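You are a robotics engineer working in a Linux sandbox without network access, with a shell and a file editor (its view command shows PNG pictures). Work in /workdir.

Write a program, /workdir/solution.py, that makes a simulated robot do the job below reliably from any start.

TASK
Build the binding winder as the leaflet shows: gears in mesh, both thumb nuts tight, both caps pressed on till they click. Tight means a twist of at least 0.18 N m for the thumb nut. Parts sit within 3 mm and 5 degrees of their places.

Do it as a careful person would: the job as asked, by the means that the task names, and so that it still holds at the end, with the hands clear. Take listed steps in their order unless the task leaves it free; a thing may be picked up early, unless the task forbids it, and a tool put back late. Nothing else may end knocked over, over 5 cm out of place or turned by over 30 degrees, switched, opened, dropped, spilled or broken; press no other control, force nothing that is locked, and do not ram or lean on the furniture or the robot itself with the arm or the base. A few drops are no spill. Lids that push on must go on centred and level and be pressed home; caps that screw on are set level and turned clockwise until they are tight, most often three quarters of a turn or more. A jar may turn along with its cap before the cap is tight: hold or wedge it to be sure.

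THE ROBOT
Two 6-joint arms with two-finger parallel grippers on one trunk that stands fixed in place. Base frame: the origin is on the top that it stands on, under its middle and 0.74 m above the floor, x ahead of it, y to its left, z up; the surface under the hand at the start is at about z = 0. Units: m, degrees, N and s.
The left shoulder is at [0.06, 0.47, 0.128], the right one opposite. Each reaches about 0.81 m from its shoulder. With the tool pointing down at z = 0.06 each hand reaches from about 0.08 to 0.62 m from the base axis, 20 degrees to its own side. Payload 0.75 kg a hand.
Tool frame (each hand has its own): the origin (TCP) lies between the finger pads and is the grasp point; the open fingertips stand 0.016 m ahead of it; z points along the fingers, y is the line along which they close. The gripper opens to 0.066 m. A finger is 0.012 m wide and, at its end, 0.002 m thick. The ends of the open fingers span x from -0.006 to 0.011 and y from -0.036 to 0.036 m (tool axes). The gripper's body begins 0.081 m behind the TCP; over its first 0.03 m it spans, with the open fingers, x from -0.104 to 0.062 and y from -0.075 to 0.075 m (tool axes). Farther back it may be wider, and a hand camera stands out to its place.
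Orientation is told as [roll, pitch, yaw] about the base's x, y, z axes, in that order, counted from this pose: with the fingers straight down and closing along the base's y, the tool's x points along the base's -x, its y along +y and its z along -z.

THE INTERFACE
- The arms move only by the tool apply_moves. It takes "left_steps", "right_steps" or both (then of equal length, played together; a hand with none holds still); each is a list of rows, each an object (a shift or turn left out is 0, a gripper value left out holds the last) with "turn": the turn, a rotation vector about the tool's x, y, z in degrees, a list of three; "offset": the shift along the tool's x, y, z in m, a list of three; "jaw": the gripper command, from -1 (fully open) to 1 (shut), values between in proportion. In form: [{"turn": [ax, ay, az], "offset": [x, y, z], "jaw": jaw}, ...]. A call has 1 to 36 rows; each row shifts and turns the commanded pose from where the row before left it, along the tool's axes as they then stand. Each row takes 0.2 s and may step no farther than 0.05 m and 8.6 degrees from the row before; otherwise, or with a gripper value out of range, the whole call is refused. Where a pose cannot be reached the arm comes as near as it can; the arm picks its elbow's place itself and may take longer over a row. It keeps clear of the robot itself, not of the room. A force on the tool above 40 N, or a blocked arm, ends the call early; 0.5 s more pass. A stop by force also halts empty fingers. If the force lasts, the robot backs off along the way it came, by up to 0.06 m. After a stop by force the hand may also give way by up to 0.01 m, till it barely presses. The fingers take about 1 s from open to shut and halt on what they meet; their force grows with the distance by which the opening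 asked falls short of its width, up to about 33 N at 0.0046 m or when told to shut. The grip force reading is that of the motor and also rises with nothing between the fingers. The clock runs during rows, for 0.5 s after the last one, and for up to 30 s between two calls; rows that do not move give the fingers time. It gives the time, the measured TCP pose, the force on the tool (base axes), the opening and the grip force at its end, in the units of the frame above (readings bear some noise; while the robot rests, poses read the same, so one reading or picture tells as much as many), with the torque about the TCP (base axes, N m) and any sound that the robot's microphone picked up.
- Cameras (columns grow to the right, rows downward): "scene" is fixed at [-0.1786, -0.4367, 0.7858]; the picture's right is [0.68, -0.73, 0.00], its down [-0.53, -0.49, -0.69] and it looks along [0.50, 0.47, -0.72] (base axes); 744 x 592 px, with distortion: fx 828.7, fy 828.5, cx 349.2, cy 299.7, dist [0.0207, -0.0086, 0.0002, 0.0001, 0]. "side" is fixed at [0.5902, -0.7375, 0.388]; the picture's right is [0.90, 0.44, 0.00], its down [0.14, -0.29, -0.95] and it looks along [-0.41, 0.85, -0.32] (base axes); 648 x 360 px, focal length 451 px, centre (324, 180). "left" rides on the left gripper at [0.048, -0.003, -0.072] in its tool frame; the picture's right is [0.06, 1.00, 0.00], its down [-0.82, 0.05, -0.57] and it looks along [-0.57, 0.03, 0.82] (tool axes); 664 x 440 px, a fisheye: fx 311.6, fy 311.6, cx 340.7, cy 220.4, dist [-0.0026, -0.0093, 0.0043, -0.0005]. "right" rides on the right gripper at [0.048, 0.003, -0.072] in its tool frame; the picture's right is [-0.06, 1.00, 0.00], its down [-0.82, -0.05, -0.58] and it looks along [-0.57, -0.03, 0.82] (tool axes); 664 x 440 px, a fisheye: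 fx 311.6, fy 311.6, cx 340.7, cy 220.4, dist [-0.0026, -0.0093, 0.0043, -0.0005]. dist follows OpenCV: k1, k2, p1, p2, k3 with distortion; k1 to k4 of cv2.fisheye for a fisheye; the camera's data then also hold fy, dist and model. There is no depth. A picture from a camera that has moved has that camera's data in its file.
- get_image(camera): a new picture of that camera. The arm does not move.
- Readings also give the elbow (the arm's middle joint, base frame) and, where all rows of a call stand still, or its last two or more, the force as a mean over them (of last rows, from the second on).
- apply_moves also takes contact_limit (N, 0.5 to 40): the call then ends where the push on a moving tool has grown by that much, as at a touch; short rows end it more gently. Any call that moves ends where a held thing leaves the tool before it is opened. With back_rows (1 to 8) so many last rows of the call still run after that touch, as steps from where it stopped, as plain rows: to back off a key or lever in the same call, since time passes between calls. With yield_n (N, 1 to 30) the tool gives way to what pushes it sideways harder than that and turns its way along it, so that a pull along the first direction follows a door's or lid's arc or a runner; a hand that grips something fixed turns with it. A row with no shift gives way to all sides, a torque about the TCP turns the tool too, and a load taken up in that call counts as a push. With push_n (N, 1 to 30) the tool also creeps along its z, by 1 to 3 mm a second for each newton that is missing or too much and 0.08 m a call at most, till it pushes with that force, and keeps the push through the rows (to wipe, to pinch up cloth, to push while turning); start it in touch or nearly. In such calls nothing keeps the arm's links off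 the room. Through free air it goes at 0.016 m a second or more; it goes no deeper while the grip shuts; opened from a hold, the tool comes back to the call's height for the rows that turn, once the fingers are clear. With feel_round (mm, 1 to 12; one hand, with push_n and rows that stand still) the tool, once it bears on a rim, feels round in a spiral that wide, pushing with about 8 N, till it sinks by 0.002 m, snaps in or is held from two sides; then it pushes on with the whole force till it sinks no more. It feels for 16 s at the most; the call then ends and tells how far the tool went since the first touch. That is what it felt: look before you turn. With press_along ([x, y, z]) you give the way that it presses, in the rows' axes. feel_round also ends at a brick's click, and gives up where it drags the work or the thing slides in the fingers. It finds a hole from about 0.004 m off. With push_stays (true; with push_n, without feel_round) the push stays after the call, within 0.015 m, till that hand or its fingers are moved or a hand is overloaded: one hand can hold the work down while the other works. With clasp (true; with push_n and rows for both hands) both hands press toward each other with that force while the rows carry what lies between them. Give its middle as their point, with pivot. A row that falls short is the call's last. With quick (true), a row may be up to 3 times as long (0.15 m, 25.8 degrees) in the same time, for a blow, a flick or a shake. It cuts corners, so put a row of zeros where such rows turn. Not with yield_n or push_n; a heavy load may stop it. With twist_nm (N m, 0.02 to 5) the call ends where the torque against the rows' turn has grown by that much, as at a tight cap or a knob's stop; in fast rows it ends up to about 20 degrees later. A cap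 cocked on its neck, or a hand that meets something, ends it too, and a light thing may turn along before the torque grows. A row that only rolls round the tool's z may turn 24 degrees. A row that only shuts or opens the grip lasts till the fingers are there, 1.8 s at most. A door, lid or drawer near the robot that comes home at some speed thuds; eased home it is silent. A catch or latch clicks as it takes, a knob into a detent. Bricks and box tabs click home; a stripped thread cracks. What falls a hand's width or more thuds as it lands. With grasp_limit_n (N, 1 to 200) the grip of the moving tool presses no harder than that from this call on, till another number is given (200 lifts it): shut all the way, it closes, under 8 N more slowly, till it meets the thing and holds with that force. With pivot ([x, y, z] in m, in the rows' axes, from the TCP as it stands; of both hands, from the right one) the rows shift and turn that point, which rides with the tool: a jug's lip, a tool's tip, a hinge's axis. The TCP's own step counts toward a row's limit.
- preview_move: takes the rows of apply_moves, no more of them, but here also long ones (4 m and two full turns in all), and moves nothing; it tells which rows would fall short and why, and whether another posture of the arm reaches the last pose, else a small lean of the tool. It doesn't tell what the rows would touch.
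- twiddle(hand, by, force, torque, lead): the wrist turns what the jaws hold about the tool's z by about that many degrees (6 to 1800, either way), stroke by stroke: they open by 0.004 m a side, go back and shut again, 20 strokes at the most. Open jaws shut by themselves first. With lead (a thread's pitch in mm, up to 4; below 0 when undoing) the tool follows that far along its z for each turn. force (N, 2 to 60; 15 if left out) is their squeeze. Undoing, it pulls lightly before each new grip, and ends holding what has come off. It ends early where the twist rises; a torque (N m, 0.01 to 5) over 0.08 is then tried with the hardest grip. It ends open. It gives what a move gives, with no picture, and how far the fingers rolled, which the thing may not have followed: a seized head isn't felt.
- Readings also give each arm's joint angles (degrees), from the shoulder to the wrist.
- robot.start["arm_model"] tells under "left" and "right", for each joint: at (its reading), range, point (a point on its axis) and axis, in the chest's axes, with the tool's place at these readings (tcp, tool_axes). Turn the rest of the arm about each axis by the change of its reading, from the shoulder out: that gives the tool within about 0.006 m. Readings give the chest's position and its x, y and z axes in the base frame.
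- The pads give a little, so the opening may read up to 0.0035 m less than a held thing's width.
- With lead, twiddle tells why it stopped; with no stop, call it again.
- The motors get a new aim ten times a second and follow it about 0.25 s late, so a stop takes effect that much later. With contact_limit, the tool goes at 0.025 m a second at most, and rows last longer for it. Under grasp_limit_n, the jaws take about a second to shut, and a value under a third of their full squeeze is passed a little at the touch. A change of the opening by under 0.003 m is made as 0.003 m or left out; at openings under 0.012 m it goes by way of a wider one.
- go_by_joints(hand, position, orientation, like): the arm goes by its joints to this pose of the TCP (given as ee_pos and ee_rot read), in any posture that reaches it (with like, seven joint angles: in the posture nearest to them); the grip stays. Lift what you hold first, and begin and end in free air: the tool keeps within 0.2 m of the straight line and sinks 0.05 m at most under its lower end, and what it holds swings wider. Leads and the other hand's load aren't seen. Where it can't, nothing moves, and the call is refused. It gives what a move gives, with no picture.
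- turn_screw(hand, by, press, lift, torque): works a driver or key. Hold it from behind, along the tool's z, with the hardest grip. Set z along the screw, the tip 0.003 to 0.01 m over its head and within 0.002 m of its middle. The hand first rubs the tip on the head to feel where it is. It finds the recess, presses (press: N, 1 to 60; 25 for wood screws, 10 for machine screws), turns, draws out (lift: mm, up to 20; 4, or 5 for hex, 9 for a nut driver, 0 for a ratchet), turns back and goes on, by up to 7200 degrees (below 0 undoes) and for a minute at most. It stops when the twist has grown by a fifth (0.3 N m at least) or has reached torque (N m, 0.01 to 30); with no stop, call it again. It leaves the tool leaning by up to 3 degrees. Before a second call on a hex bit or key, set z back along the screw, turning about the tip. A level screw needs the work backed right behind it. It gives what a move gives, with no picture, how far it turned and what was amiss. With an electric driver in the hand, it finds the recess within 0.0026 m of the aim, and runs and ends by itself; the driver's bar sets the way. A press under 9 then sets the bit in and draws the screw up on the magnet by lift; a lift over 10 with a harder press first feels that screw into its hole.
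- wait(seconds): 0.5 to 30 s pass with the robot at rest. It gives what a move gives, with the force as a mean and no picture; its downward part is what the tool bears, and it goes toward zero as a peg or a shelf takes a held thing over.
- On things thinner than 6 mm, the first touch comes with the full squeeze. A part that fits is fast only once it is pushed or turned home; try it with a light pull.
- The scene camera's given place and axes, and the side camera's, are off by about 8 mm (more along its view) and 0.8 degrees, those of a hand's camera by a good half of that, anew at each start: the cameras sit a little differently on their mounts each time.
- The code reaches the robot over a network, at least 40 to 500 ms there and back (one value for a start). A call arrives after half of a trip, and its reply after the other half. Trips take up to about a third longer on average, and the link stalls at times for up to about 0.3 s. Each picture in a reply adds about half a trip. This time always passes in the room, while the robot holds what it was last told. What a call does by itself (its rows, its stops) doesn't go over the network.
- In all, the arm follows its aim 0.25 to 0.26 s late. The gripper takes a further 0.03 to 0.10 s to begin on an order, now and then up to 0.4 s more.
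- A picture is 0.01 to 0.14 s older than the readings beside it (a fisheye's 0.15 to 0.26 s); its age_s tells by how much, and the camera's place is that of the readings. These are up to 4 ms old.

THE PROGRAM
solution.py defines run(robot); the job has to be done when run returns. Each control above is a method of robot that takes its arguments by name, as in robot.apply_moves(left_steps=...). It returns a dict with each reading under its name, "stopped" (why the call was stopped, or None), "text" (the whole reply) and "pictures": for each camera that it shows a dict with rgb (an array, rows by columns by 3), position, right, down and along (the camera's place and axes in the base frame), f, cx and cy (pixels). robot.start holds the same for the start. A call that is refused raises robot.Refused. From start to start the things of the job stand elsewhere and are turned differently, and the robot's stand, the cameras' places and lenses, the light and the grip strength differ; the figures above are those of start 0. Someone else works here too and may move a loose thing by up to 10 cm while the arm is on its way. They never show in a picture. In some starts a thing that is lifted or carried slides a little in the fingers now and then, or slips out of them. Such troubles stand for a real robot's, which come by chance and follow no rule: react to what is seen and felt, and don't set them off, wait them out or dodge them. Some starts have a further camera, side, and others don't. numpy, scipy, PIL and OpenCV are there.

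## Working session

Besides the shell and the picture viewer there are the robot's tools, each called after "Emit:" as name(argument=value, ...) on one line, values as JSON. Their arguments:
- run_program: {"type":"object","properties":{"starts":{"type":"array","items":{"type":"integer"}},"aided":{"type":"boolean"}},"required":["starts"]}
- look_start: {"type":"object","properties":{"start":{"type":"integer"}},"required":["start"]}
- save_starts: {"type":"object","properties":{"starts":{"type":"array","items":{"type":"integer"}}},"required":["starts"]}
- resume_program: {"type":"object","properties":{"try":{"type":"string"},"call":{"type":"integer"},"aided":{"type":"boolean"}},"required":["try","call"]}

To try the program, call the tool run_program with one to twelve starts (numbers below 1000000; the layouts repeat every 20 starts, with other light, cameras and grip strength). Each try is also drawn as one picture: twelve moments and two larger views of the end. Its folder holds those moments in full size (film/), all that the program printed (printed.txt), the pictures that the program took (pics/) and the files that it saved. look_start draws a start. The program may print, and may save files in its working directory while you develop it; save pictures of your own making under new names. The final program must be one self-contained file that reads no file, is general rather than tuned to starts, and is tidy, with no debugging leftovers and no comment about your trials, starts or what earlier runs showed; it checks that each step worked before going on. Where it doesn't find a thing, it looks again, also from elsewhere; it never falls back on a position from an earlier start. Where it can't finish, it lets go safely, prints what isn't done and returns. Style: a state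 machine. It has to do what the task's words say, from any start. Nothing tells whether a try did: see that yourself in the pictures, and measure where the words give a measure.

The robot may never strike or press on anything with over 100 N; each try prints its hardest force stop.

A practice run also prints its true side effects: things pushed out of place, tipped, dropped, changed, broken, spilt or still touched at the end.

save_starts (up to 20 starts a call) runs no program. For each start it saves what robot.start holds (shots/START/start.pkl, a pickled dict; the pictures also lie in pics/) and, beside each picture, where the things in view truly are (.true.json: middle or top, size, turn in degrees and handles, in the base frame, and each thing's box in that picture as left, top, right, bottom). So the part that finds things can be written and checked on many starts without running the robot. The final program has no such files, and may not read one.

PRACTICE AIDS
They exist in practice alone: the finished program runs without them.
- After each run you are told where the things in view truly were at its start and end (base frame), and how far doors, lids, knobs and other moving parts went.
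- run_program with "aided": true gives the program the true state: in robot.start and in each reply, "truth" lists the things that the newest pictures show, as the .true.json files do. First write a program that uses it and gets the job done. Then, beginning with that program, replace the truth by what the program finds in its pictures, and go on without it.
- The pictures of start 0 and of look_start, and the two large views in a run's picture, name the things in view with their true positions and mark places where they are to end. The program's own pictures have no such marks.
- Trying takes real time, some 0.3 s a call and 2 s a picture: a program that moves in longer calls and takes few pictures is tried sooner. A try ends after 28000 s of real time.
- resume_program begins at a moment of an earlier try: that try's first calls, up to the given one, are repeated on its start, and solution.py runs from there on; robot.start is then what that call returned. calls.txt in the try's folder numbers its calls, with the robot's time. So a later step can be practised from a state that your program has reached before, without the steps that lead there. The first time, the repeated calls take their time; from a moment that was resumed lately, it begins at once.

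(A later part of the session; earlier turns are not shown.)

```bash
cd /workdir && cat src/00*.py src/10_geometry.py src/20_shapes.py src/30_view.py
```

```text
import itertools
import typing

import cv2
import numpy as np
from scipy.spatial.transform import Rotation

MM = 0.001
DEG = np.pi / 180
X, Y, UP = np.eye(3)
FINGERS_DOWN = np.diag([-1.0, 1.0, -1.0])


class Trouble(Exception):
    """A step did not work; the job looks at the state of things and goes on from there."""


class Stopped(Trouble):
    """The robot ended a move early."""


# ---------------------------------------------------------------- geometry
# Poses are 4 x 4 matrices. Most of these helpers also take stacks of them.

def pose(rot=np.eye(3), pos=(0, 0, 0)):
    T = np.zeros(np.broadcast_shapes(np.shape(rot)[:-2], np.shape(pos)[:-1]) + (4, 4))
    T[..., :3, :3], T[..., :3, 3], T[..., 3, 3] = rot, pos, 1.0
    return T


def shift(pos):
    return pose(pos=pos)


def inv(T):
    back = np.swapaxes(T[..., :3, :3], -1, -2)
    return pose(back, -(back @ T[..., :3, 3:])[..., 0])


def apply(T, points):
    """Moves a set of points by a pose, or by each pose of a stack."""
    offset = T[..., None, :3, 3] if np.ndim(points) > 1 else T[..., :3, 3]
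    return np.asarray(points) @ np.swapaxes(T[..., :3, :3], -1, -2) + offset


def turn(vector):
    vector = np.asarray(vector, float)
    angle = norm(vector)[..., None, None] + 1e-12
    skew = np.cross(np.eye(3), vector[..., None, :]) / angle
    return np.eye(3) + np.sin(angle) * skew + (1 - np.cos(angle)) * skew @ skew


def turn_of(rot):
    return Rotation.from_matrix(rot.reshape(-1, 3, 3)).as_rotvec().reshape(rot.shape[:-1])


def spin(axis, angle):
    return pose(turn(np.asarray(angle)[..., None] * axis))


def nudge(x):
    """The pose of a six-vector: a rotation vector, then a shift."""
    return pose(turn(x[..., :3]), x[..., 3:6])


def nudge_of(T):
    return np.concatenate([turn_of(T[..., :3, :3]), T[..., :3, 3]], -1)


def adjoint(T):
    """Carries a small six-vector from the frame T into the frame that T is given in."""
    rot = T[:3, :3]
    return np.block([[rot, 0 * rot], [np.cross(np.eye(3), T[:3, 3]) @ rot, rot]])


def between(A, B, share):
    """Poses on the straight way from A to B."""
    share = np.asarray(share)[..., None]
    return pose(A[:3, :3] @ turn(share * turn_of(A[:3, :3].T @ B[:3, :3])), A[:3, 3] + share * (B - A)[:3, 3])


def eased(steps):
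    """Shares of a way that start and end slowly and never rise by more than one step."""
    count = int(np.ceil(1.7 * steps + 1e-6))
    share = np.arange(1, count + 1) / count
    return share - 0.7 * np.sin(2 * np.pi * share) / (2 * np.pi)


def upright(pos=(0, 0, 0), yaw=0.0):
    return shift(pos) @ spin(UP, yaw)


def frame(axes, pos):
    """The pose whose axes come nearest to three rounded ones."""
    u, _, v = np.linalg.svd(np.transpose(axes))
    return pose(u @ v, pos)


def yaw_of(T):
    return np.arctan2(T[..., 1, 0] - T[..., 0, 1], T[..., 0, 0] + T[..., 1, 1])


def tilt_of(T):
    return np.arccos(np.clip(T[..., 2, 2], -1, 1))


def wrap(angle, period=2 * np.pi):
    return (angle + period / 2) % period - period / 2


def norm(v):
    return np.sqrt(dot(v, v))


def unit(v):
    return v / (norm(v)[..., None] + 1e-12)


def dot(a, b):
    return np.einsum("...i,...i", a, b)


def angle_about(axis, a, b):
    """The turn about an axis that takes a towards b."""
    return np.arctan2(dot(axis, np.cross(a, b)), dot(a, b) - dot(a, axis) * dot(b, axis))


def lattice(*axes):
    return np.array(list(itertools.product(*axes)), float)


def span(half, step):
    """Evenly spaced values from -half to half, with zero among them."""
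    count = int(half / step + 1e-9)
    return step * np.arange(-count, count + 1)


def circle(radius, count=16):
    return apply(spin(UP, np.arange(count) * 2 * np.pi / count), X * radius)


def ramp(value, zero, one):
    return np.clip((value - zero) / (one - zero), 0, 1)


def spreads(angles, shifts):
    """A six-vector of degrees and mm."""
    return np.r_[np.broadcast_to(angles, 3) * DEG, np.broadcast_to(shifts, 3) * MM]


def stiffness(angles, shifts):
    """The information matrix of a pose known to so many degrees and mm."""
    return np.diag(spreads(angles, shifts) ** -2.0)

# ---------------------------------------------------------------- shapes
# A thing is a stack of upright prisms. Their dimensions are given in mm.

class Prism:
    """An outline drawn up from z0 to z1, with rims rounded by `fillet`."""

    def __init__(self, z0, z1, at=(0, 0), fillet=0.0, hole=False, rims="tbs"):
        self.z0, self.z1, self.fillet = z0 * MM, z1 * MM, fillet * MM
        self.at = np.array([at[0], at[1], 0.0]) * MM
        self.hole = hole
        self.rims = "t" if hole and rims else rims

    def trace(self, starts, ends, counts):
        """Samples the straight sides of an anticlockwise outline."""
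        points, normals = [], []
        for a, b, n in zip(starts, ends, counts):
            points.append(a + (b - a) * (np.arange(n)[:, None] + 0.5) / n)
            normals.append(np.tile(unit(np.array([b[1] - a[1], a[0] - b[0]])), (n, 1)))
        self.points = np.pad(np.vstack(points), ((0, 0), (0, 1))) + self.at
        self.normals = np.pad(np.vstack(normals), ((0, 0), (0, 1)))

    def upright_edges(self, eye):
        return np.zeros((0, 3)), np.zeros((0, 3))

    def inside(self, xy, slack):
        return self.outside(xy) < -slack

    def distance(self, points):
        aside = self.outside((points - self.at)[..., :2])
        above = np.maximum(points[..., 2] - self.z1, self.z0 - points[..., 2])
        return np.hypot(np.maximum(aside, 0), np.maximum(above, 0)) + np.minimum(np.maximum(aside, above), 0)

    def edges(self, eye):
        """Points on the edges that face the eye: place, tangent, way out, and whether on the outline."""
        out = []
        side = -self.normals if self.hole else self.normals
        along = np.cross(UP, side)
        for rim, z, way in (("t", self.z1, 1.0), ("b", self.z0, -1.0)):
            if rim not in self.rims and rim.upper() not in self.rims:
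                continue
            core = self.points - self.fillet * side + UP * (z - way * self.fillet)
            faces = dot(side, eye - core) > 0
            grazing = unit(np.cross(along, eye - core))
            grazing *= np.sign(dot(grazing, side + way * UP))[:, None]
            outline = ~faces if rim == "t" else faces
            bulge = np.where(outline[:, None], grazing, (side + UP) * np.sqrt(0.5))
            keep = outline | (rim == "t" and rim in self.rims)
            way_out = np.where(outline[:, None], grazing, side - UP)
            out.append((core + self.fillet * bulge, along, way_out, outline, keep))
        if "s" in self.rims:
            feet, way_out = self.upright_edges(eye)
            n = 6
            heights = np.linspace(self.z0 + self.fillet, self.z1 - self.fillet, n + 2)[1:-1]
            points = (feet[:, None] + heights[:, None] * UP).reshape(-1, 3)
            yes = np.ones(len(points), bool)
            out.append((points, np.tile(UP, (len(points), 1)), np.repeat(way_out, n, 0), yes, yes))
        return out

    def crossed(self, points, eye):
        """Which of the points have this prism between them and the eye."""
        rise = eye[2] - points[:, 2]
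        rise = np.where(np.abs(rise) < 1e-6, 1e-6, rise)
        slack = 0.25 * MM + 0.3 * self.fillet
        a = np.clip((self.z0 + slack - points[:, 2]) / rise, 0, 1)
        b = np.clip((self.z1 - slack - points[:, 2]) / rise, 0, 1)
        step = (eye - points)[:, :2]
        start = (points - self.at)[:, :2]
        nearest = -dot(start, step) / (dot(step, step) + 1e-12)
        low, high = np.minimum(a, b), np.maximum(a, b)
        gap = norm(start + np.clip(nearest, low, high)[:, None] * step)
        hit = (high > low) & (gap < self.reach - slack)
        if not isinstance(self, Disc) and hit.any():
            share = low[hit, None] + (high - low)[hit, None] * np.linspace(0, 1, 9)
            hit[hit] = self.inside(start[hit, None] + share[..., None] * step[hit, None], slack).any(1)
        return hit


class Disc(Prism):
    def __init__(self, diameter, z0, z1, count=None, **kw):
        super().__init__(z0, z1, **kw)
        self.reach = diameter * MM / 2
        angles = np.linspace(0, 2 * np.pi, count or int(np.clip(2 * diameter, 16, 72)), endpoint=False)
        self.normals = np.c_[np.cos(angles), np.sin(angles), 0 * angles]
        self.points = self.at + self.reach * self.normals

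    def outside(self, xy):
        return norm(xy) - self.reach

    def upright_edges(self, eye):
        away = (eye - self.at)[:2]
        spread = np.arccos(min(1.0, self.reach / (norm(away) + 1e-9)))
        angles = np.arctan2(away[1], away[0]) + np.array([-spread, spread])
        way_out = np.c_[np.cos(angles), np.sin(angles), 0 * angles]
        return self.at + self.reach * way_out, way_out


class Block(Prism):
    def __init__(self, length, width, z0, z1, counts=None, **kw):
        super().__init__(z0, z1, **kw)
        self.half = np.array([length, width]) * MM / 2
        self.reach = norm(self.half)
        self.corners = np.array([[-1, -1], [1, -1], [1, 1], [-1, 1]]) * self.half
        counts = counts or [int(np.clip(size / 2, 5, 70)) for size in (length, width)]
        self.trace(self.corners, np.roll(self.corners, -1, 0), list(counts) * 2)

    def outside(self, xy):
        beyond = np.abs(xy) - self.half
        return norm(np.maximum(beyond, 0)) + np.minimum(beyond.max(-1), 0)

    def upright_edges(self, eye):
        feet = np.pad(self.corners, ((0, 0), (0, 1)))
        way_out = unit(np.cross(UP, eye - self.at - feet))
        return feet + self.at, way_out * np.sign(dot(way_out, feet))[:, None]


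class Teeth(Prism):
    """A toothed wheel; `flank` holds radius and half width at a tooth's root, middle and tip."""

    def __init__(self, number, flank, z0, z1, **kw):
        super().__init__(z0, z1, **kw)
        self.pitch = 2 * np.pi / number
        self.flank = np.reshape(flank, (3, 2)) * MM
        self.reach = self.flank[2, 0]
        tooth = np.vstack([self.flank * (1, -1), self.flank[::-1]])
        corners = np.vstack([tooth @ turn(UP * self.pitch * k)[:2, :2].T for k in range(number)])
        self.trace(corners, np.roll(corners, -1, 0), [1] * len(corners))

    def outside(self, xy):
        return norm(xy) - self.reach

    def inside(self, xy, slack):
        angle, radius = wrap(np.arctan2(xy[..., 1], xy[..., 0]), self.pitch), norm(xy)
        width = np.interp(radius * np.cos(angle), *self.flank.T, left=1.0, right=0.0)
        return radius * np.abs(np.sin(angle)) < width - slack


class Edges:
    """Points on edges with their tangents, outward ways, kinds and weights."""
    STEP, LINE, DARK = 0, 1, 2

    def __init__(self, points, along, out, kind=0, weight=1.0):
        self.points, self.along, self.out = points, along, out
        self.kind = np.broadcast_to(kind, len(points))
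        self.weight = np.broadcast_to(weight, len(points))

    def __len__(self):
        return len(self.points)

    def __getitem__(self, keep):
        return Edges(self.points[keep], self.along[keep], self.out[keep], self.kind[keep], self.weight[keep])

    def moved(self, T):
        rot = T[:3, :3].T
        return Edges(apply(T, self.points), self.along @ rot, self.out @ rot, self.kind, self.weight)

    @staticmethod
    def join(groups):
        return Edges(*(np.concatenate([getattr(g, name) for g in groups])
                       for name in ("points", "along", "out", "kind", "weight")))


class Solid:
    def __init__(self, *prisms):
        self.prisms = prisms
        self.height = max(p.z1 for p in prisms)
        self.reach = max(norm(p.at) + p.reach for p in prisms)

    def distance(self, points):
        return np.min([prism.distance(points) for prism in self.prisms if not prism.hole], 0)

    def hides(self, points, eye):
        hidden = np.zeros(len(points), bool)
        for prism in self.prisms:
            if not prism.hole:
                hidden |= prism.crossed(points, eye)
        return hidden

    def all_edges(self, eye):
        parts = [part for prism in self.prisms for part in prism.edges(eye)]
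        points, along, out, outline, keep = (np.concatenate(column) for column in zip(*parts))
        return Edges(points, along, out, Edges.STEP, np.where(outline, 1.0, 0.6)), keep

    def edges(self, eye):
        edges, keep = self.all_edges(eye)
        edges = edges[keep]
        return edges[~self.hides(edges.points, eye)]


# ---------------------------------------------------------------- pictures

class View:
    """One picture with its lens and with the camera's pose in the base frame."""

    def __init__(self, picture):
        self.rgb = cv2.GaussianBlur(np.asarray(picture["rgb"], np.float32), (0, 0), 0.6)
        self.focal = np.array([picture["f"], picture.get("fy", picture["f"])])
        self.centre = np.array([picture["cx"], picture["cy"]])
        self.fisheye = picture.get("model") == "fisheye"
        self.dist = np.asarray(picture.get("dist", np.zeros(5)), float)
        self.pose = frame([picture["right"], picture["down"], picture["along"]], picture["position"])
        rows, columns = np.indices(self.rgb.shape[:2])
        self.clear = np.zeros(self.rgb.shape[:2], bool)
        self.clear[3:-3, 3:-3] = True
        if self.fisheye:
            self.clear &= np.hypot(columns - self.centre[0], rows - self.centre[1]) < 1.05 * self.focal[0]
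        self.free = self.clear.copy()
        self.oriented = False
        self.cast = np.ones(3, np.float32)
        self.cache = {}

    def stretch(self, angle):
        k, a = self.dist, angle * angle
        return 1 + a * (k[0] + a * (k[1] + a * (k[2] + a * k[3])))

    def project(self, points):
        """Pixels of points that are given in the camera's frame."""
        xy, z = points[..., :2], points[..., 2]
        if self.fisheye:
            radius = norm(xy) + 1e-12
            angle = np.minimum(np.arctan2(radius, z), 1.6)
            return self.centre + self.focal * xy * (angle * self.stretch(angle) / radius)[..., None]
        xy = xy / np.maximum(z, 1e-3)[..., None]
        square = np.minimum(dot(xy, xy), 1.0)[..., None]
        return self.centre + self.focal * xy * (1 + square * (self.dist[0] + square * self.dist[1]))

    def pixels(self, points):
        """Pixels of points that are given in the base frame."""
        return self.project(apply(inv(self.pose), points))

    def rays(self, pixels):
        """Lines of sight in the camera's frame."""
        xy = (np.asarray(pixels, float) - self.centre) / self.focal
        bent = norm(xy) + 1e-12
        angle = bent
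        for _ in range(4):
            angle = bent / (self.stretch(angle) if self.fisheye else
                            1 + angle ** 2 * (self.dist[0] + angle ** 2 * self.dist[1]))
        angle = angle if self.fisheye else np.arctan(angle)
        return np.concatenate([xy * (np.sin(angle) / bent)[..., None], np.cos(angle)[..., None]], -1)

    def on_level(self, pixels, z):
        """Where the lines of sight meet the level z."""
        rays = self.rays(pixels) @ self.pose[:3, :3].T
        return self.pose[:3, 3] + rays * ((z - self.pose[2, 3]) / np.minimum(rays[..., 2], -1e-3))[..., None]

    @staticmethod
    def sample(image, pixels):
        flat = np.float32(pixels).reshape(-1, 2)
        padded = np.pad(flat, ((0, -len(flat) % 256 + 256), (0, 0))).reshape(-1, 256, 2)
        values = cv2.remap(image, padded, None, cv2.INTER_LINEAR, borderMode=cv2.BORDER_REPLICATE)
        return values.reshape((-1,) + image.shape[2:])[:len(flat)].reshape(pixels.shape[:-1] + image.shape[2:])

    @staticmethod
    def within(mask, pixels):
        column = np.clip(np.rint(pixels[..., 0]), 0, mask.shape[1] - 1).astype(int)
        row = np.clip(np.rint(pixels[..., 1]), 0, mask.shape[0] - 1).astype(int)
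        return mask[row, column]

    def trace(self, edges):
        """Pixels and outward unit normals of edges that are given in the camera's frame."""
        pixels = self.project(edges.points)
        along = unit(self.project(edges.points + 1e-4 * edges.along) - pixels)
        normals = along[..., ::-1] * (1, -1)
        flip = dot(normals, self.project(edges.points + 1e-4 * edges.out) - pixels) < 0
        return pixels, np.where(flip[..., None], -normals, normals)

    def slopes(self, blur):
        """The colours' slopes along columns and rows, scaled so that a step gives its height."""
        if blur not in self.cache:
            smooth = cv2.GaussianBlur(np.log(self.rgb + 25), (0, 0), blur) * (0.3 * blur)
            self.cache[blur] = [cv2.Sobel(smooth, -1, 1, 0), cv2.Sobel(smooth, -1, 0, 1)]
        return self.cache[blur]

    def edginess(self):
        if "edges" not in self.cache:
            across, down = self.slopes(1)
            self.cache["edges"] = cv2.GaussianBlur(np.tanh(np.hypot(norm(across), norm(down)) / 0.25), (0, 0), 1.0)
        return self.cache["edges"]

    def paint(self, name):
        """How much each pixel looks like a paint, from 0 to 1."""
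        if name not in self.cache:
            red, green, blue = np.moveaxis(self.rgb / self.cast + 8, 2, 0)
            light = green / np.percentile(green[self.free], 70)
            tint = np.maximum(np.abs(np.log(red / green)), np.abs(np.log(blue / green)))
            tests = {"red": (ramp(red / green, 1.4, 1.7), ramp(blue / green, 0.6, 0.8)),
                     "yellow": (ramp(blue / green, 0.68, 0.5), ramp(red / green, 1.65, 1.45)),
                     "green": (ramp(green / red, 1.15, 1.35), ramp(green / blue, 1.0, 1.15)),
                     "black": (ramp(light, 0.75, 0.55), ramp(tint, 0.45, 0.3)),
                     "white": (ramp(light, 0.5, 0.7), ramp(tint, 0.33, 0.2))}[name]
            self.cache[name] = np.float32(np.minimum(*tests))
        return self.cache[name]

    def match(self, edges, poses, blur):
        """Scores a model's edges at each of many poses, all near the first, in the camera's frame."""
        normals = self.trace(edges.moved(poses[0]))[1]
        pixels = self.project(apply(poses, edges.points))
        across, down = (self.sample(slope, pixels) for slope in self.slopes(blur))
        step = across * normals[:, :1] + down * normals[:, 1:]
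        askew = norm(across * normals[:, 1:] - down * normals[:, :1])
        height = np.where(edges.kind == Edges.DARK, step.mean(2) * 1.7, norm(step)) - askew
        seen = self.within(self.free, pixels) * edges.weight
        return (np.tanh(height / 0.4) * seen).sum(1) / (seen.sum(1) + 0.15 * len(edges) + 1e-9)

    def probe(self, pixels, normals, kind, reach):
        """Looks across each edge; gives the offsets and merits of the best few marks on that line."""
        step = 0.5 if reach <= 8 else 1.0
        offsets = np.arange(-reach - 4 * step, reach + 4.1 * step, step)
        line = pixels[:, None] + offsets[:, None] * normals[:, None]
        aside = (normals[:, ::-1] * (1, -1))[:, None]
        profile = sum(self.sample(self.rgb, line + k * aside) for k in (-1, 0, 1)) / 3 + 25
        profile /= profile.mean((1, 2), keepdims=True)
        slope = (profile[:, 4:-2] - profile[:, 2:-4]) / (2 * step)
        grey = profile.mean(2)
        dip = np.minimum(grey[:, :-6], grey[:, 6:]) * 0.5 + (grey[:, :-6] + grey[:, 6:]) * 0.25 - grey[:, 3:-3]
        strength = np.choose(kind[:, None], [norm(slope) / 0.06, dip / 0.012, slope.mean(2) / 0.04])
        left, middle, right = strength[:, :-2], strength[:, 1:-1], strength[:, 2:]
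        peak = np.where((middle > left) & (middle >= right) & (middle > 0.25), middle, 0.0)
        peak[(kind[:, None] == Edges.LINE) & (peak > 12)] = 0.0
        best = np.argsort(-peak, 1)[:, :4]
        left, middle, right, peak = (np.take_along_axis(a, best, 1) for a in (left, middle, right, peak))
        fine = 0.5 * (left - right) / np.minimum(left + right - 2 * middle, -1e-9)
        return offsets[4:-4][best] + step * np.clip(fine, -1, 1), peak ** 2 / (1 + peak ** 2) * (1 + peak) ** 0.25


class Fit:
    """A pose found by laying a model's edges on the pictures' edges."""

    def __init__(self, sights, start, prior, reaches=(8, 4, 2), centre=None):
        """`sights` pairs each view with the camera's pose and with a function that gives the model's edges for
        an eye. The pose is drawn towards `centre` as hard as the information matrix `prior` says."""
        self.pose = start
        centre = start if centre is None else centre
        for reach in reaches:
            marks = [self.collect(view, camera, source, reach) for view, camera, source in sights]
            for scale in np.geomspace(0.7 * reach, max(0.25 * reach, 0.6), 5):
                self.information, push = prior.copy(), prior @ nudge_of(inv(self.pose) @ centre)
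                for mark in marks:
                    slope, miss, weight = self.compare(*mark, scale)[:3]
                    weight = weight / max(0.8, 0.5 * scale) ** 2
                    self.information += (slope * weight[:, None]).T @ slope
                    push += slope.T @ (weight * miss)
                self.pose = self.pose @ nudge(np.linalg.solve(self.information, push))
        _, self.miss, _, merit = map(np.concatenate, zip(*(self.compare(*mark, 0.8) for mark in marks)))
        self.edges = Edges.join([mark[2] for mark in marks])
        self.hits = (np.abs(self.miss) < 1.0) & (merit > 0.15)
        self.count = len(self.hits)
        self.share = self.hits.sum() / max(self.count, 1)

    def collect(self, view, camera, source, reach):
        relative = inv(camera) @ self.pose
        edges = source(inv(relative)[:3, 3])
        pixels, normals = view.trace(edges.moved(relative))
        keep = view.within(view.free, pixels)
        edges, pixels, normals = edges[keep], pixels[keep], normals[keep]
        offsets, merits = view.probe(pixels, normals, edges.kind, reach)
        return view, camera, edges, normals, dot(pixels, normals)[:, None] + offsets, merits

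    def compare(self, view, camera, edges, normals, marks, merits, scale):
        relative = inv(camera) @ self.pose
        points = apply(relative, edges.points)
        place = dot(view.project(points), normals)
        misses = marks - place[:, None]
        best = np.argmax(merits / (1 + (misses / scale) ** 2), 1)[:, None]
        miss, merit = (np.take_along_axis(a, best, 1)[:, 0] for a in (misses, merits))
        weight = edges.weight * np.minimum(merit, 1.0) / (1 + (miss / scale) ** 2) ** 2
        shift = np.stack([dot(view.project(points + 1e-5 * axis), normals) - place
                          for axis in relative[:3, :3].T], 1) / 1e-5
        return np.c_[np.cross(edges.points, shift), shift], miss, weight, merit

    def spread(self, point=(0, 0, 0)):
        """How unsure the place of one of the model's points is."""
        lever = np.c_[np.cross(np.eye(3), point).T, np.eye(3)]
        return np.sqrt(np.trace(lever @ np.linalg.solve(self.information, lever.T)))

cat: 'src/00*.py': No such file or directory
```

```bash
cd /workdir && cat src/40_parts.py src/50_kinematics.py src/55_arm.py
```

```text
# ---------------------------------------------------------------- the kit, the board and the hand

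AXLES = {"large gear": -51.5, "middle gear": 9.0, "small gear": 51.5}
STUDS = (-125.0, 125.0)


def pin(diameter, z0, z1, at):
    """A steel pin with a chamfered tip."""
    return (Disc(diameter, z0, z1 - 1, at=at, rims="s"), Disc(diameter - 2, z1 - 1, z1, at=at, count=10, rims="t"))


def tall_gear(teeth, hub_top, square_top, peg, peg_top):
    return Solid(teeth, Disc(19.6, 10, hub_top, count=32, fillet=0.5),
                 Block(10, 10, hub_top, square_top - 2, counts=(4, 4)),
                 Block(8.2, 8.2, square_top - 2, square_top, counts=(3, 3), rims="T"),
                 Disc(peg, square_top, peg_top, count=12, fillet=0.8, rims="Ts"))


BOARD = Solid(Block(320, 760, 0, 12, counts=(30, 70), rims="t"))
BASE = Solid(Block(88.6, 288.4, 2, 18, fillet=2, rims="Tb", counts=(20, 50)),
             *(part for y, top in zip(AXLES.values(), (40.2, 46.2, 40.2)) for part in pin(7.8, 18, top, (0, y))),
             *(Disc(17.9, 18, 40.1, at=(0, y), count=20, rims="ts") for y in STUDS),
             *(part for y in STUDS for part in pin(6, 40.1, 58.1, (0, y))))
PLATE = Solid(Block(40, 280.1, 0, 8.2, fillet=0.5, rims="Tb", counts=(10, 45)),
              *(Disc(size, 0, 8.2, at=(0, y), count=count, hole=True) for size, y, count in
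                ((7.1, -125, 12), (21.7, -51.5, 24), (9.1, 8.8, 14), (21.7, 51.5, 24), (7.1, 125, 12))))
LARGE_GEAR = tall_gear(Teeth(24, (32.43, 2.72, 35.96, 1.98, 38.61, 0.88), 0, 10, rims="tb"),
                       31.5, 45.3, 3.9, 52)
SMALL_GEAR = tall_gear(Teeth(12, (14.28, 2.7, 17.96, 1.96, 20.48, 0.86), 0, 10, rims="tb"),
                       31.2, 55.3, 5.95, 62)
MIDDLE_GEAR = Solid(Teeth(16, (20.31, 2.68, 23.97, 2.0, 26.63, 0.93), 0, 10, rims="tb"),
                    Disc(20, 10, 20.9, count=32, fillet=0.5), Disc(8.3, 0, 20.9, count=16, hole=True))
REEL = Solid(Disc(56.1, 0, 2.05, count=48, rims="tb"), Disc(50.8, 2.05, 21.6, count=48, rims="bs"),
             Disc(56.1, 21.6, 23.66, count=48, rims="tb"),
             Block(10.67, 10.67, 0, 23.66, counts=(6, 6), hole=True))
CRANK = Solid(Disc(25.7, 0, 13.4, count=32, fillet=0.6),
              Block(10.6, 10.6, 0, 13.4, counts=(5, 5), hole=True),
              Block(41.4, 13, 0.3, 7.6, at=(30.7, 0), counts=(14, 5), fillet=0.5),
              Disc(17.8, 7.6, 40.8, at=(43.9, 0), count=24, fillet=5.4, rims="Tbs"))
NUT = Solid(Disc(25.9, 0, 15.5, count=40, fillet=0.94))
CRANK_CAP = Solid(Disc(18.6, 0, 12.8, count=40, fillet=1.3))
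REEL_CAP = Solid(Disc(27.7, 0, 12.9, count=40, fillet=1.2))
STICKS = Solid(*(Block(64, 9, -12, 0, at=(0, y)) for y in (-85, 85)))
LEAFLET = Solid(Block(315, 760, -30, 0, at=(157.5, 0), rims=""))
LEAFLET_SLOPE = 57 * DEG
TRUNK_RADIUS = 60 * MM


def grid_lines():
    """The board's printed grid, sampled between its crossings."""
    groups = []
    for along, across, length, width in ((X, Y, 150, 370), (Y, X, 370, 150)):
        lines, marks = span(width, 20), span(length, 20)
        spots = lattice(np.r_[marks - 7, marks + 7], lines) * MM
        points = spots[:, :1] * along + spots[:, 1:] * across + UP * BOARD.height
        groups.append(Edges(points, np.tile(along, (len(points), 1)), np.tile(across, (len(points), 1)), Edges.LINE, 0.5))
    return Edges.join(groups)


GRID = grid_lines()

# A finger's edges in the tool's frame, y counted from its pad: two ends, the way out, samples.
FINGER_EDGES = (((-1.65, 0.2, 13.86), (-10.77, 2.71, -10.89), (-1, -1, 0), 16),
                ((-11.68, 2.95, -13.44), (-20.19, 5.27, -36.94), (-1, -1, 0), 14),
                ((7.99, 0.1, 15.51), (0.5, 0.0, 15.31), (0, -1, 1), 10),
                ((9.06, 3.07, 13.0), (18.41, 23.65, -33.98), (1, 0, 0), 28),
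                ((7.9, 5.82, -33.12), (9.82, 6.97, -43.42), (-1, 0, 0), 10),
                ((12.19, 7.04, -45.81), (17.92, 7.7, -51.87), (-1, 0, -1), 10),
                ((16.0, 7.76, -56.16), (6.01, 7.88, -56.07), (0, 0, 1), 12),
                ((-3.7, 13.89, -17.21), (-9.84, 21.18, -34.84), (1, 1, 0), 12))
FINGER_OUTLINE = np.array([[-32, 6, -60], [-21, 4, -37], [-2.6, -0.3, 16], [9, -0.3, 16], [10, 2.5, 16], [21, 25, -36],
                           [28, 26, -44], [31, 30, -49], [31, 120, -49], [0, 120, -75], [-32, 60, -75]]) * MM
FINGERTIP = np.array([3.0, 0.0, 15.5]) * MM
WIDE_OPEN = 66 * MM


def both_fingers(points, gap):
    return [(points + Y * gap / 2) * (1, side, 1) for side in (-1, 1)]


def finger_edges(gap):
    groups = []
    for a, b, out, count in FINGER_EDGES:
        lines = np.linspace(a, b, count) * MM
        for points, way in zip(both_fingers(lines, gap), both_fingers(np.tile(out, (count, 1)), 0)):
            groups.append(Edges(points, np.tile(unit(points[1] - points[0]), (count, 1)), unit(way), Edges.DARK))
    return Edges.join(groups)


def hand_points(gap):
    """Points on the fingers, the gripper's body and its cameras, for keeping them clear of things."""
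    tip, root = np.array([[[-2, 0, 15.5], [9, 0, 15.5], [9, 3, 15.5], [-2, 3, 15.5]],
                          [[-24, 6, -45], [21, 6, -45], [21, 30, -45], [-24, 30, -45]]]) * MM
    finger = np.linspace(tip, root, 9).reshape(-1, 3)
    body = np.vstack([lattice(span(30, 30), span(75, 25), (-65, -100)), lattice((45, 62), span(15, 15), (-62, -90)),
                      lattice((-104, -70), span(28, 28), (-85, -140)), lattice(span(35, 35), span(35, 35), (-200,))])
    return np.vstack(both_fingers(finger, gap) + [body * MM])


# ---------------------------------------------------------------- kinematics

class Chain:
    """One arm's geometry: waist, shoulder, elbow and three wrist joints whose axes meet."""
    USED = [0, 1, 3, 4, 5, 6]

    def __init__(self, model, chest):
        self.at = np.radians(model["at"])[self.USED]
        self.range = np.radians(model["range"])[self.USED]
        self.points = apply(chest, np.array(model["point"])[self.USED])
        self.axes = unit(np.array(model["axis"])[self.USED]) @ chest[:3, :3].T
        self.tool = chest @ frame(model["tool_axes"], model["tcp"])
        self.wrist = apply(inv(self.tool), self.points[4])

    def joint(self, index, change):
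        rot = turn(change[..., None] * self.axes[index])
        return pose(rot, self.points[index] - rot @ self.points[index])

    def links(self, q):
        """How each link has moved from where the model has it."""
        moves = [self.joint(index, q[..., index] - self.at[index]) for index in range(6)]
        return list(itertools.accumulate(moves, np.matmul))

    def forward(self, q):
        return self.links(q)[5] @ self.tool

    def inverse(self, T):
        """The joint angles for a tool pose, elbow up; not numbers where it is out of reach."""
        axes, shoulder, elbow, wrist = self.axes, *self.points[[1, 2, 4]]
        goal = apply(T, self.wrist) - shoulder
        waist = angle_about(axes[0], wrist - shoulder, goal)
        goal = (turn(-waist[..., None] * axes[0]) @ goal[..., None])[..., 0]
        upper, fore = elbow - shoulder, wrist - elbow
        bend = angle_about(axes[2], upper, fore)
        cosine = (dot(goal, goal) - upper @ upper - fore @ fore) / (2 * norm(upper) * norm(fore))
        fold = np.sign(bend) * np.arccos(np.clip(cosine, -1, 1)) - bend
        lift = angle_about(axes[1], upper + turn(fold[..., None] * axes[2]) @ fore, goal)
        arm = self.joint(0, waist) @ self.joint(1, lift) @ self.joint(2, fold)
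        rest = (inv(arm) @ T @ inv(self.tool))[..., :3, :3]
        pointing = rest @ axes[5]
        crook = angle_about(axes[4], axes[3], axes[5])
        pitch = np.sign(crook) * np.arccos(np.clip(pointing @ axes[3], -1, 1)) - crook
        twist = angle_about(axes[3], turn(pitch[..., None] * axes[4]) @ axes[5], pointing)
        rest = inv(self.joint(3, twist) @ self.joint(4, pitch))[..., :3, :3] @ rest
        roll = angle_about(axes[5], axes[4], rest @ axes[4])
        q = wrap(self.at + np.stack([waist, lift, fold, twist, pitch, roll], -1))
        return np.where(np.abs(cosine[..., None]) < 1, q, np.nan)

    def room(self, q):
        """The least angle between any joint and the end of its range."""
        return np.nan_to_num(np.minimum(q - self.range[:, 0], self.range[:, 1] - q).min(-1), nan=-1.0)


class Calibration:
    """Where the hand truly is for given joint readings, learnt from what its camera sees.

    The unknowns are the joints' offsets, the place of the arm's foot and that of the hand on its flange."""
    NOISE = spreads(0.12, 0.35)

    def __init__(self, chain):
        self.chain = chain
        self.x = np.zeros(18)
        self.prior = np.diag(np.r_[np.full(6, 3 * DEG), spreads((0.5, 0.5, 6), (30, 30, 3)), spreads(0.5, 2)] ** -2.0)
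        self.information = self.prior
        self.sightings = []
        self.local = np.eye(4)

    def model(self, q, x):
        return nudge(x[..., 6:12]) @ self.chain.forward(q + x[..., :6]) @ nudge(x[..., 12:])

    def tool(self, q):
        return self.model(q, self.x) @ self.local

    def joints(self, T):
        flange = inv(nudge(self.x[6:12])) @ T @ inv(nudge(self.x[12:]) @ self.local)
        return self.chain.inverse(flange) - self.x[:6]

    def slopes(self, q):
        varied = self.model(q[..., None, :], self.x + 1e-5 * np.eye(18))
        return np.swapaxes(nudge_of(inv(self.model(q, self.x))[..., None, :, :] @ varied), -1, -2) / 1e-5

    def doubt(self, q):
        """The covariance of the tool's pose, in its own frame."""
        slopes = self.slopes(q)
        return slopes @ np.linalg.solve(self.information, slopes.T) + np.diag((2 * self.NOISE) ** 2)

    def learn(self, q, tool, covariance):
        weight = np.linalg.inv(covariance + np.diag(self.NOISE ** 2))
        self.sightings = self.sightings[:8] + self.sightings[8:][-30:] + [(q, tool, weight)]
        self.solve()

    def solve(self):
        q, tools, weights = map(np.array, zip(*self.sightings))
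        trust = np.ones(len(q))
        for sweep in range(5):
            misses, slopes = nudge_of(inv(self.model(q, self.x)) @ tools), self.slopes(q)
            if sweep > 1:
                trust = 1 / (1 + np.einsum("ni,nij,nj->n", misses, weights, misses) / 15)
            pulls = np.swapaxes(slopes, 1, 2) @ weights * trust[:, None, None]
            self.information = self.prior + (pulls @ slopes).sum(0)
            push = np.einsum("nij,nj->i", pulls, misses) - self.prior @ self.x
            self.x = self.x + np.linalg.solve(self.information, push)

    def pin(self, q, tool):
        """Makes the model agree exactly with the newest sighting."""
        self.local = inv(self.model(q, self.x)) @ tool

    def rebase(self, change):
        self.sightings = [(q, change @ tool, weight) for q, tool, weight in self.sightings]
        self.x[6:12] = nudge_of(change @ nudge(self.x[6:12]))


# ---------------------------------------------------------------- arms

class Arm:
    """Moves one arm by true poses, leading each joint's aim by as much as friction holds that joint back."""
    LEAD = np.array([0.12, 0.75, 0.4, 0.15, 0.15, 0.15]) * DEG
    SLACK = np.array([0.01, 0.02, 0.02, 0.04, 0.04, 0.1]) * DEG
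    SHOULDER, WRIST = [1], [3, 4, 5]

    def __init__(self, robot, side):
        start = robot.start
        self.robot, self.side = robot, side
        self.chain = Chain(start["arm_model"][side], frame(start["chest axes"], start["chest position"]))
        self.calibration = Calibration(self.chain)
        self.note(start)
        self.aim, self.aim_known = self.q, True
        self.sag = np.array([0, -0.2, 0, 0, 0, 0]) * DEG
        self.mount = self.told_mount = inv(self.read) @ View(start["pictures"][side]).pose
        self.pictures, self.cast = 1, np.ones(3, np.float32)
        self.load = None

    def note(self, reply):
        rot = Rotation.from_euler("xyz", reply[f"{self.side}_ee_rot"], degrees=True).as_matrix()
        self.read = pose(rot @ FINGERS_DOWN, reply[f"{self.side}_ee_pos"])
        self.q = self.chain.inverse(self.read)
        self.gap = reply[f"{self.side}_finger_gap"]
        self.reply = reply

    def forget_aim(self):
        """After a stop, or a call that steers by itself, the aim lies somewhere near the readings."""
        self.aim, self.aim_known = self.q + self.sag, False

    @property
    def tool(self):
        return self.calibration.tool(self.q)

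    pose = tool

    def room(self, poses):
        """How far the joints stay from their ends, the arm from being stretched, and the elbow from swinging out
        beyond the arm's foot, where a wall may be; an angle, below zero where the arm may not go."""
        q = self.calibration.joints(poses)
        shoulder, elbow = self.chain.points[1:3]
        swung = apply(self.chain.links(q + self.calibration.x[:6])[1], elbow)
        inboard = (abs(shoulder[1]) + 15 * MM - np.abs(swung[..., 1])) / (100 * MM)
        return np.nan_to_num(np.min([self.chain.room(q) - 3 * DEG, q[..., 2] - 27 * DEG, inboard], 0), nan=-1.0)

    def rows(self, aims):
        """The rows that take the aim through these joint angles."""
        commands = self.chain.forward(np.vstack([self.aim, aims]))
        rows = []
        for a, b in zip(commands, commands[1:]):
            size = nudge_of(inv(a) @ b)
            pieces = between(a, b, np.linspace(0, 1, 2 + int(max(norm(size[:3]) / (8.4 * DEG), norm(size[3:]) / 0.049))))
            rows += [{"turn": (x[:3] / DEG).tolist(), "offset": x[3:].tolist()}
                     for x in nudge_of(inv(pieces[:-1]) @ pieces[1:])]
        return rows

    def allowed(self, poses):
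        """Whether the robot would take this path without meeting itself."""
        rows = self.rows(self.calibration.joints(poses[np.linspace(0, len(poses) - 1, 8).astype(int)]))
        steps = nudge(np.array([np.r_[np.multiply(row["turn"], DEG), row["offset"]] for row in rows]))
        steps = nudge_of(np.array([np.linalg.multi_dot([np.eye(4), *group])
                                   for group in np.array_split(steps, min(len(steps), 30))]))
        rows = [{"turn": (x[:3] / DEG).tolist(), "offset": x[3:].tolist()} for x in steps]
        return not any("fall short" in key for key in self.robot.preview_move(**{f"{self.side}_steps": rows}))

    def play(self, rows, **limits):
        """Plays rows; gives the reason if they were stopped."""
        for first in range(0, len(rows), 36):
            reply = self.robot.apply_moves(**{f"{self.side}_steps": rows[first:first + 36]}, **limits)
            self.note(reply)
            stopped = reply["stopped"] or next((key for key in reply if "out of reach" in key), None)
            if stopped:
                self.forget_aim()
                return stopped
        return None

    def follow(self, path, gap=None, free=True):
        """Goes through joint angles, a row for each. Moves through free air teach it how the joints sag."""
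        q, aim, way, aims = self.q, self.aim, np.zeros(6), []
        for target in path:
            moving = np.abs(target - q) > self.SLACK
            way = np.where(moving, np.sign(target - q), way)
            aim = np.where(moving, target + self.sag + way * self.LEAD, aim)
            q = np.where(moving, target, q)
            aims.append(aim)
        rows = self.rows(aims)
        if gap is not None:
            rows[0]["jaw"] = self.jaw(gap)
        stopped = self.play(rows + [{}])
        if stopped:
            raise Stopped(f"the {self.side} hand was stopped: {stopped}")
        self.aim = aim
        surprise = free * (way != 0) * (q - self.q)
        if self.aim_known:
            self.sag = self.sag + 0.5 * np.clip(surprise, -DEG, DEG)
        else:
            self.aim, self.aim_known = aim - surprise, bool(free and way[:3].all())

    @staticmethod
    def line(a, b, pace):
        """Poses on the straight way from a to b, easing in and out."""
        size = nudge_of(inv(a) @ b)
        return between(a, b, eased(max(norm(size[:3]) / (6.5 * DEG), norm(size[3:]) / pace)))

    def sweep(self, a, b):
        """Like a line, but the hand turns the way round that its joints allow."""
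        ends = self.calibration.joints(np.array([a, b]))
        if np.isnan(ends).any():
            return np.array([a, b])
        swing = max(np.abs(ends[1] - ends[0]).max(), norm(turn_of(a[:3, :3].T @ b[:3, :3])))
        share = eased(max(swing / (6.5 * DEG), norm((b - a)[:3, 3]) / (30 * MM)))[:, None]
        turned = self.calibration.tool(ends[0] + share * (ends[1] - ends[0]))
        return pose(turned[:, :3, :3], a[:3, 3] + share * (b - a)[:3, 3])

    def go(self, poses, **how):
        if self.room(poses).min() < -2.5 * DEG:
            raise Trouble(f"the {self.side} hand cannot reach that far")
        self.follow(self.calibration.joints(poses), **how)

    def move(self, goal, pace=15 * MM, **how):
        self.go(self.line(self.tool, goal, pace), **how)

    def slopes(self, point):
        """How a point that rides with the tool shifts, and how the tool's yaw turns, for each joint."""
        varied = self.calibration.tool(self.q + 1e-5 * np.eye(6))
        shifts = apply(varied, point) - apply(self.tool, point)
        return np.c_[shifts, turn_of(varied[:, :3, :3] @ self.tool[:3, :3].T)[:, 2]].T / 1e-5

    def trim(self, joints, change, rows=3, **how):
        """Moves a few joints while friction keeps the others where they are."""
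        step = np.zeros(6)
        step[joints] = change
        self.follow(self.q + step * np.linspace(0, 1, rows + 1)[1:, None], **how)

    def sink(self, point, depth, **how):
        """Lowers a point by the shoulder alone, which keeps it on a known line."""
        self.trim(self.SHOULDER, -depth / self.slopes(point)[2, self.SHOULDER], rows=5, **how)

    def sinking_way(self, point):
        way = self.slopes(point)[:3, self.SHOULDER[0]]
        return -way / way[2]

    def settle(self, tool, point=FINGERTIP, sideways=0.5 * MM, upward=1.2 * MM, twist=0.6 * DEG, tries=7):
        """Corrects until a point that rides with the tool has come to its place; the last bit by the wrist."""
        for _ in range(tries):
            miss = apply(tool, point) - apply(self.tool, point)
            askew = turn_of(tool[:3, :3] @ self.tool[:3, :3].T)
            if norm(askew[:2]) > 1.3 * DEG or norm(miss[:2]) > 3 * MM or abs(miss[2]) > 4 * MM:
                self.move(tool, pace=2 * MM)
            elif abs(miss[2]) > upward:
                self.sink(point, -miss[2])
            elif norm(miss[:2]) > sideways or abs(askew[2]) > twist:
                slopes = self.slopes(point)[np.ix_([0, 1, 3], self.WRIST)]
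                self.trim(self.WRIST, np.linalg.solve(slopes, np.r_[miss[:2], askew[2]]))
            else:
                break

    def roll(self, way, step, **limits):
        """Turns the last joint alone to near the end of its range, clockwise seen from behind if `way` is 1.
        Gives the reason if it was stopped."""
        sign = np.sign(self.chain.axes[5] @ self.chain.tool[:3, 2])
        angle = way * 160 * DEG - sign * self.aim[5]
        count = int(np.ceil(abs(angle) / step + 1e-9))
        stopped = self.play([{"turn": [0, 0, angle / count / DEG]}] * count + [{}], **limits)
        if not stopped:
            self.aim = np.r_[self.aim[:5], sign * way * 160 * DEG]
        return stopped

    @staticmethod
    def jaw(gap):
        return float(np.clip(1 - 2 * gap / WIDE_OPEN, -1, 1))

    def grip(self, gap, **limits):
        self.play([{"jaw": self.jaw(gap)}, {}], **limits)

    def picture(self):
        """A picture of the hand's camera, with the pose that the calibration expects and the fingers masked."""
        view = View(self.robot.get_image(camera=self.side)["pictures"][self.side])
        self.pictures += 1
        drift = nudge_of(inv(self.told_mount) @ inv(self.read) @ view.pose)
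        if norm(drift[3:]) < 1.2 * MM:
            self.told_mount = self.told_mount @ nudge(drift / self.pictures)
        self.q = self.chain.inverse(view.pose @ inv(self.told_mount))
        view.pose, view.cast = self.tool @ self.mount, self.cast
        hidden = np.zeros(view.clear.shape, np.uint8)
        for outline in both_fingers(FINGER_OUTLINE, self.gap):
            points = np.linspace(outline, np.roll(outline, -1, 0), 8, axis=1).reshape(-1, 3)
            cv2.fillPoly(hidden, [np.int32(view.project(apply(inv(self.mount), points)))], 1)
        view.free = view.clear & (cv2.dilate(hidden, np.ones((5, 5), np.uint8)) == 0)
        return view

    def find_mount(self, picture):
        """Measures how the camera sits on the hand from where it sees the open fingers."""
        view, edges, told = View(picture), finger_edges(self.gap), inv(self.told_mount)
        guesses = shift(lattice(span(10, 1.25), span(10, 1.25), span(18, 2)) * MM) @ told
        guess = guesses[np.argmax(view.match(edges[::2], guesses, 3))]
        fit = Fit([(view, np.eye(4), lambda eye: edges)], guess, stiffness(0.5, 4), centre=told)
        self.mount = inv(fit.pose)
        return fit.share > 0.5
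```

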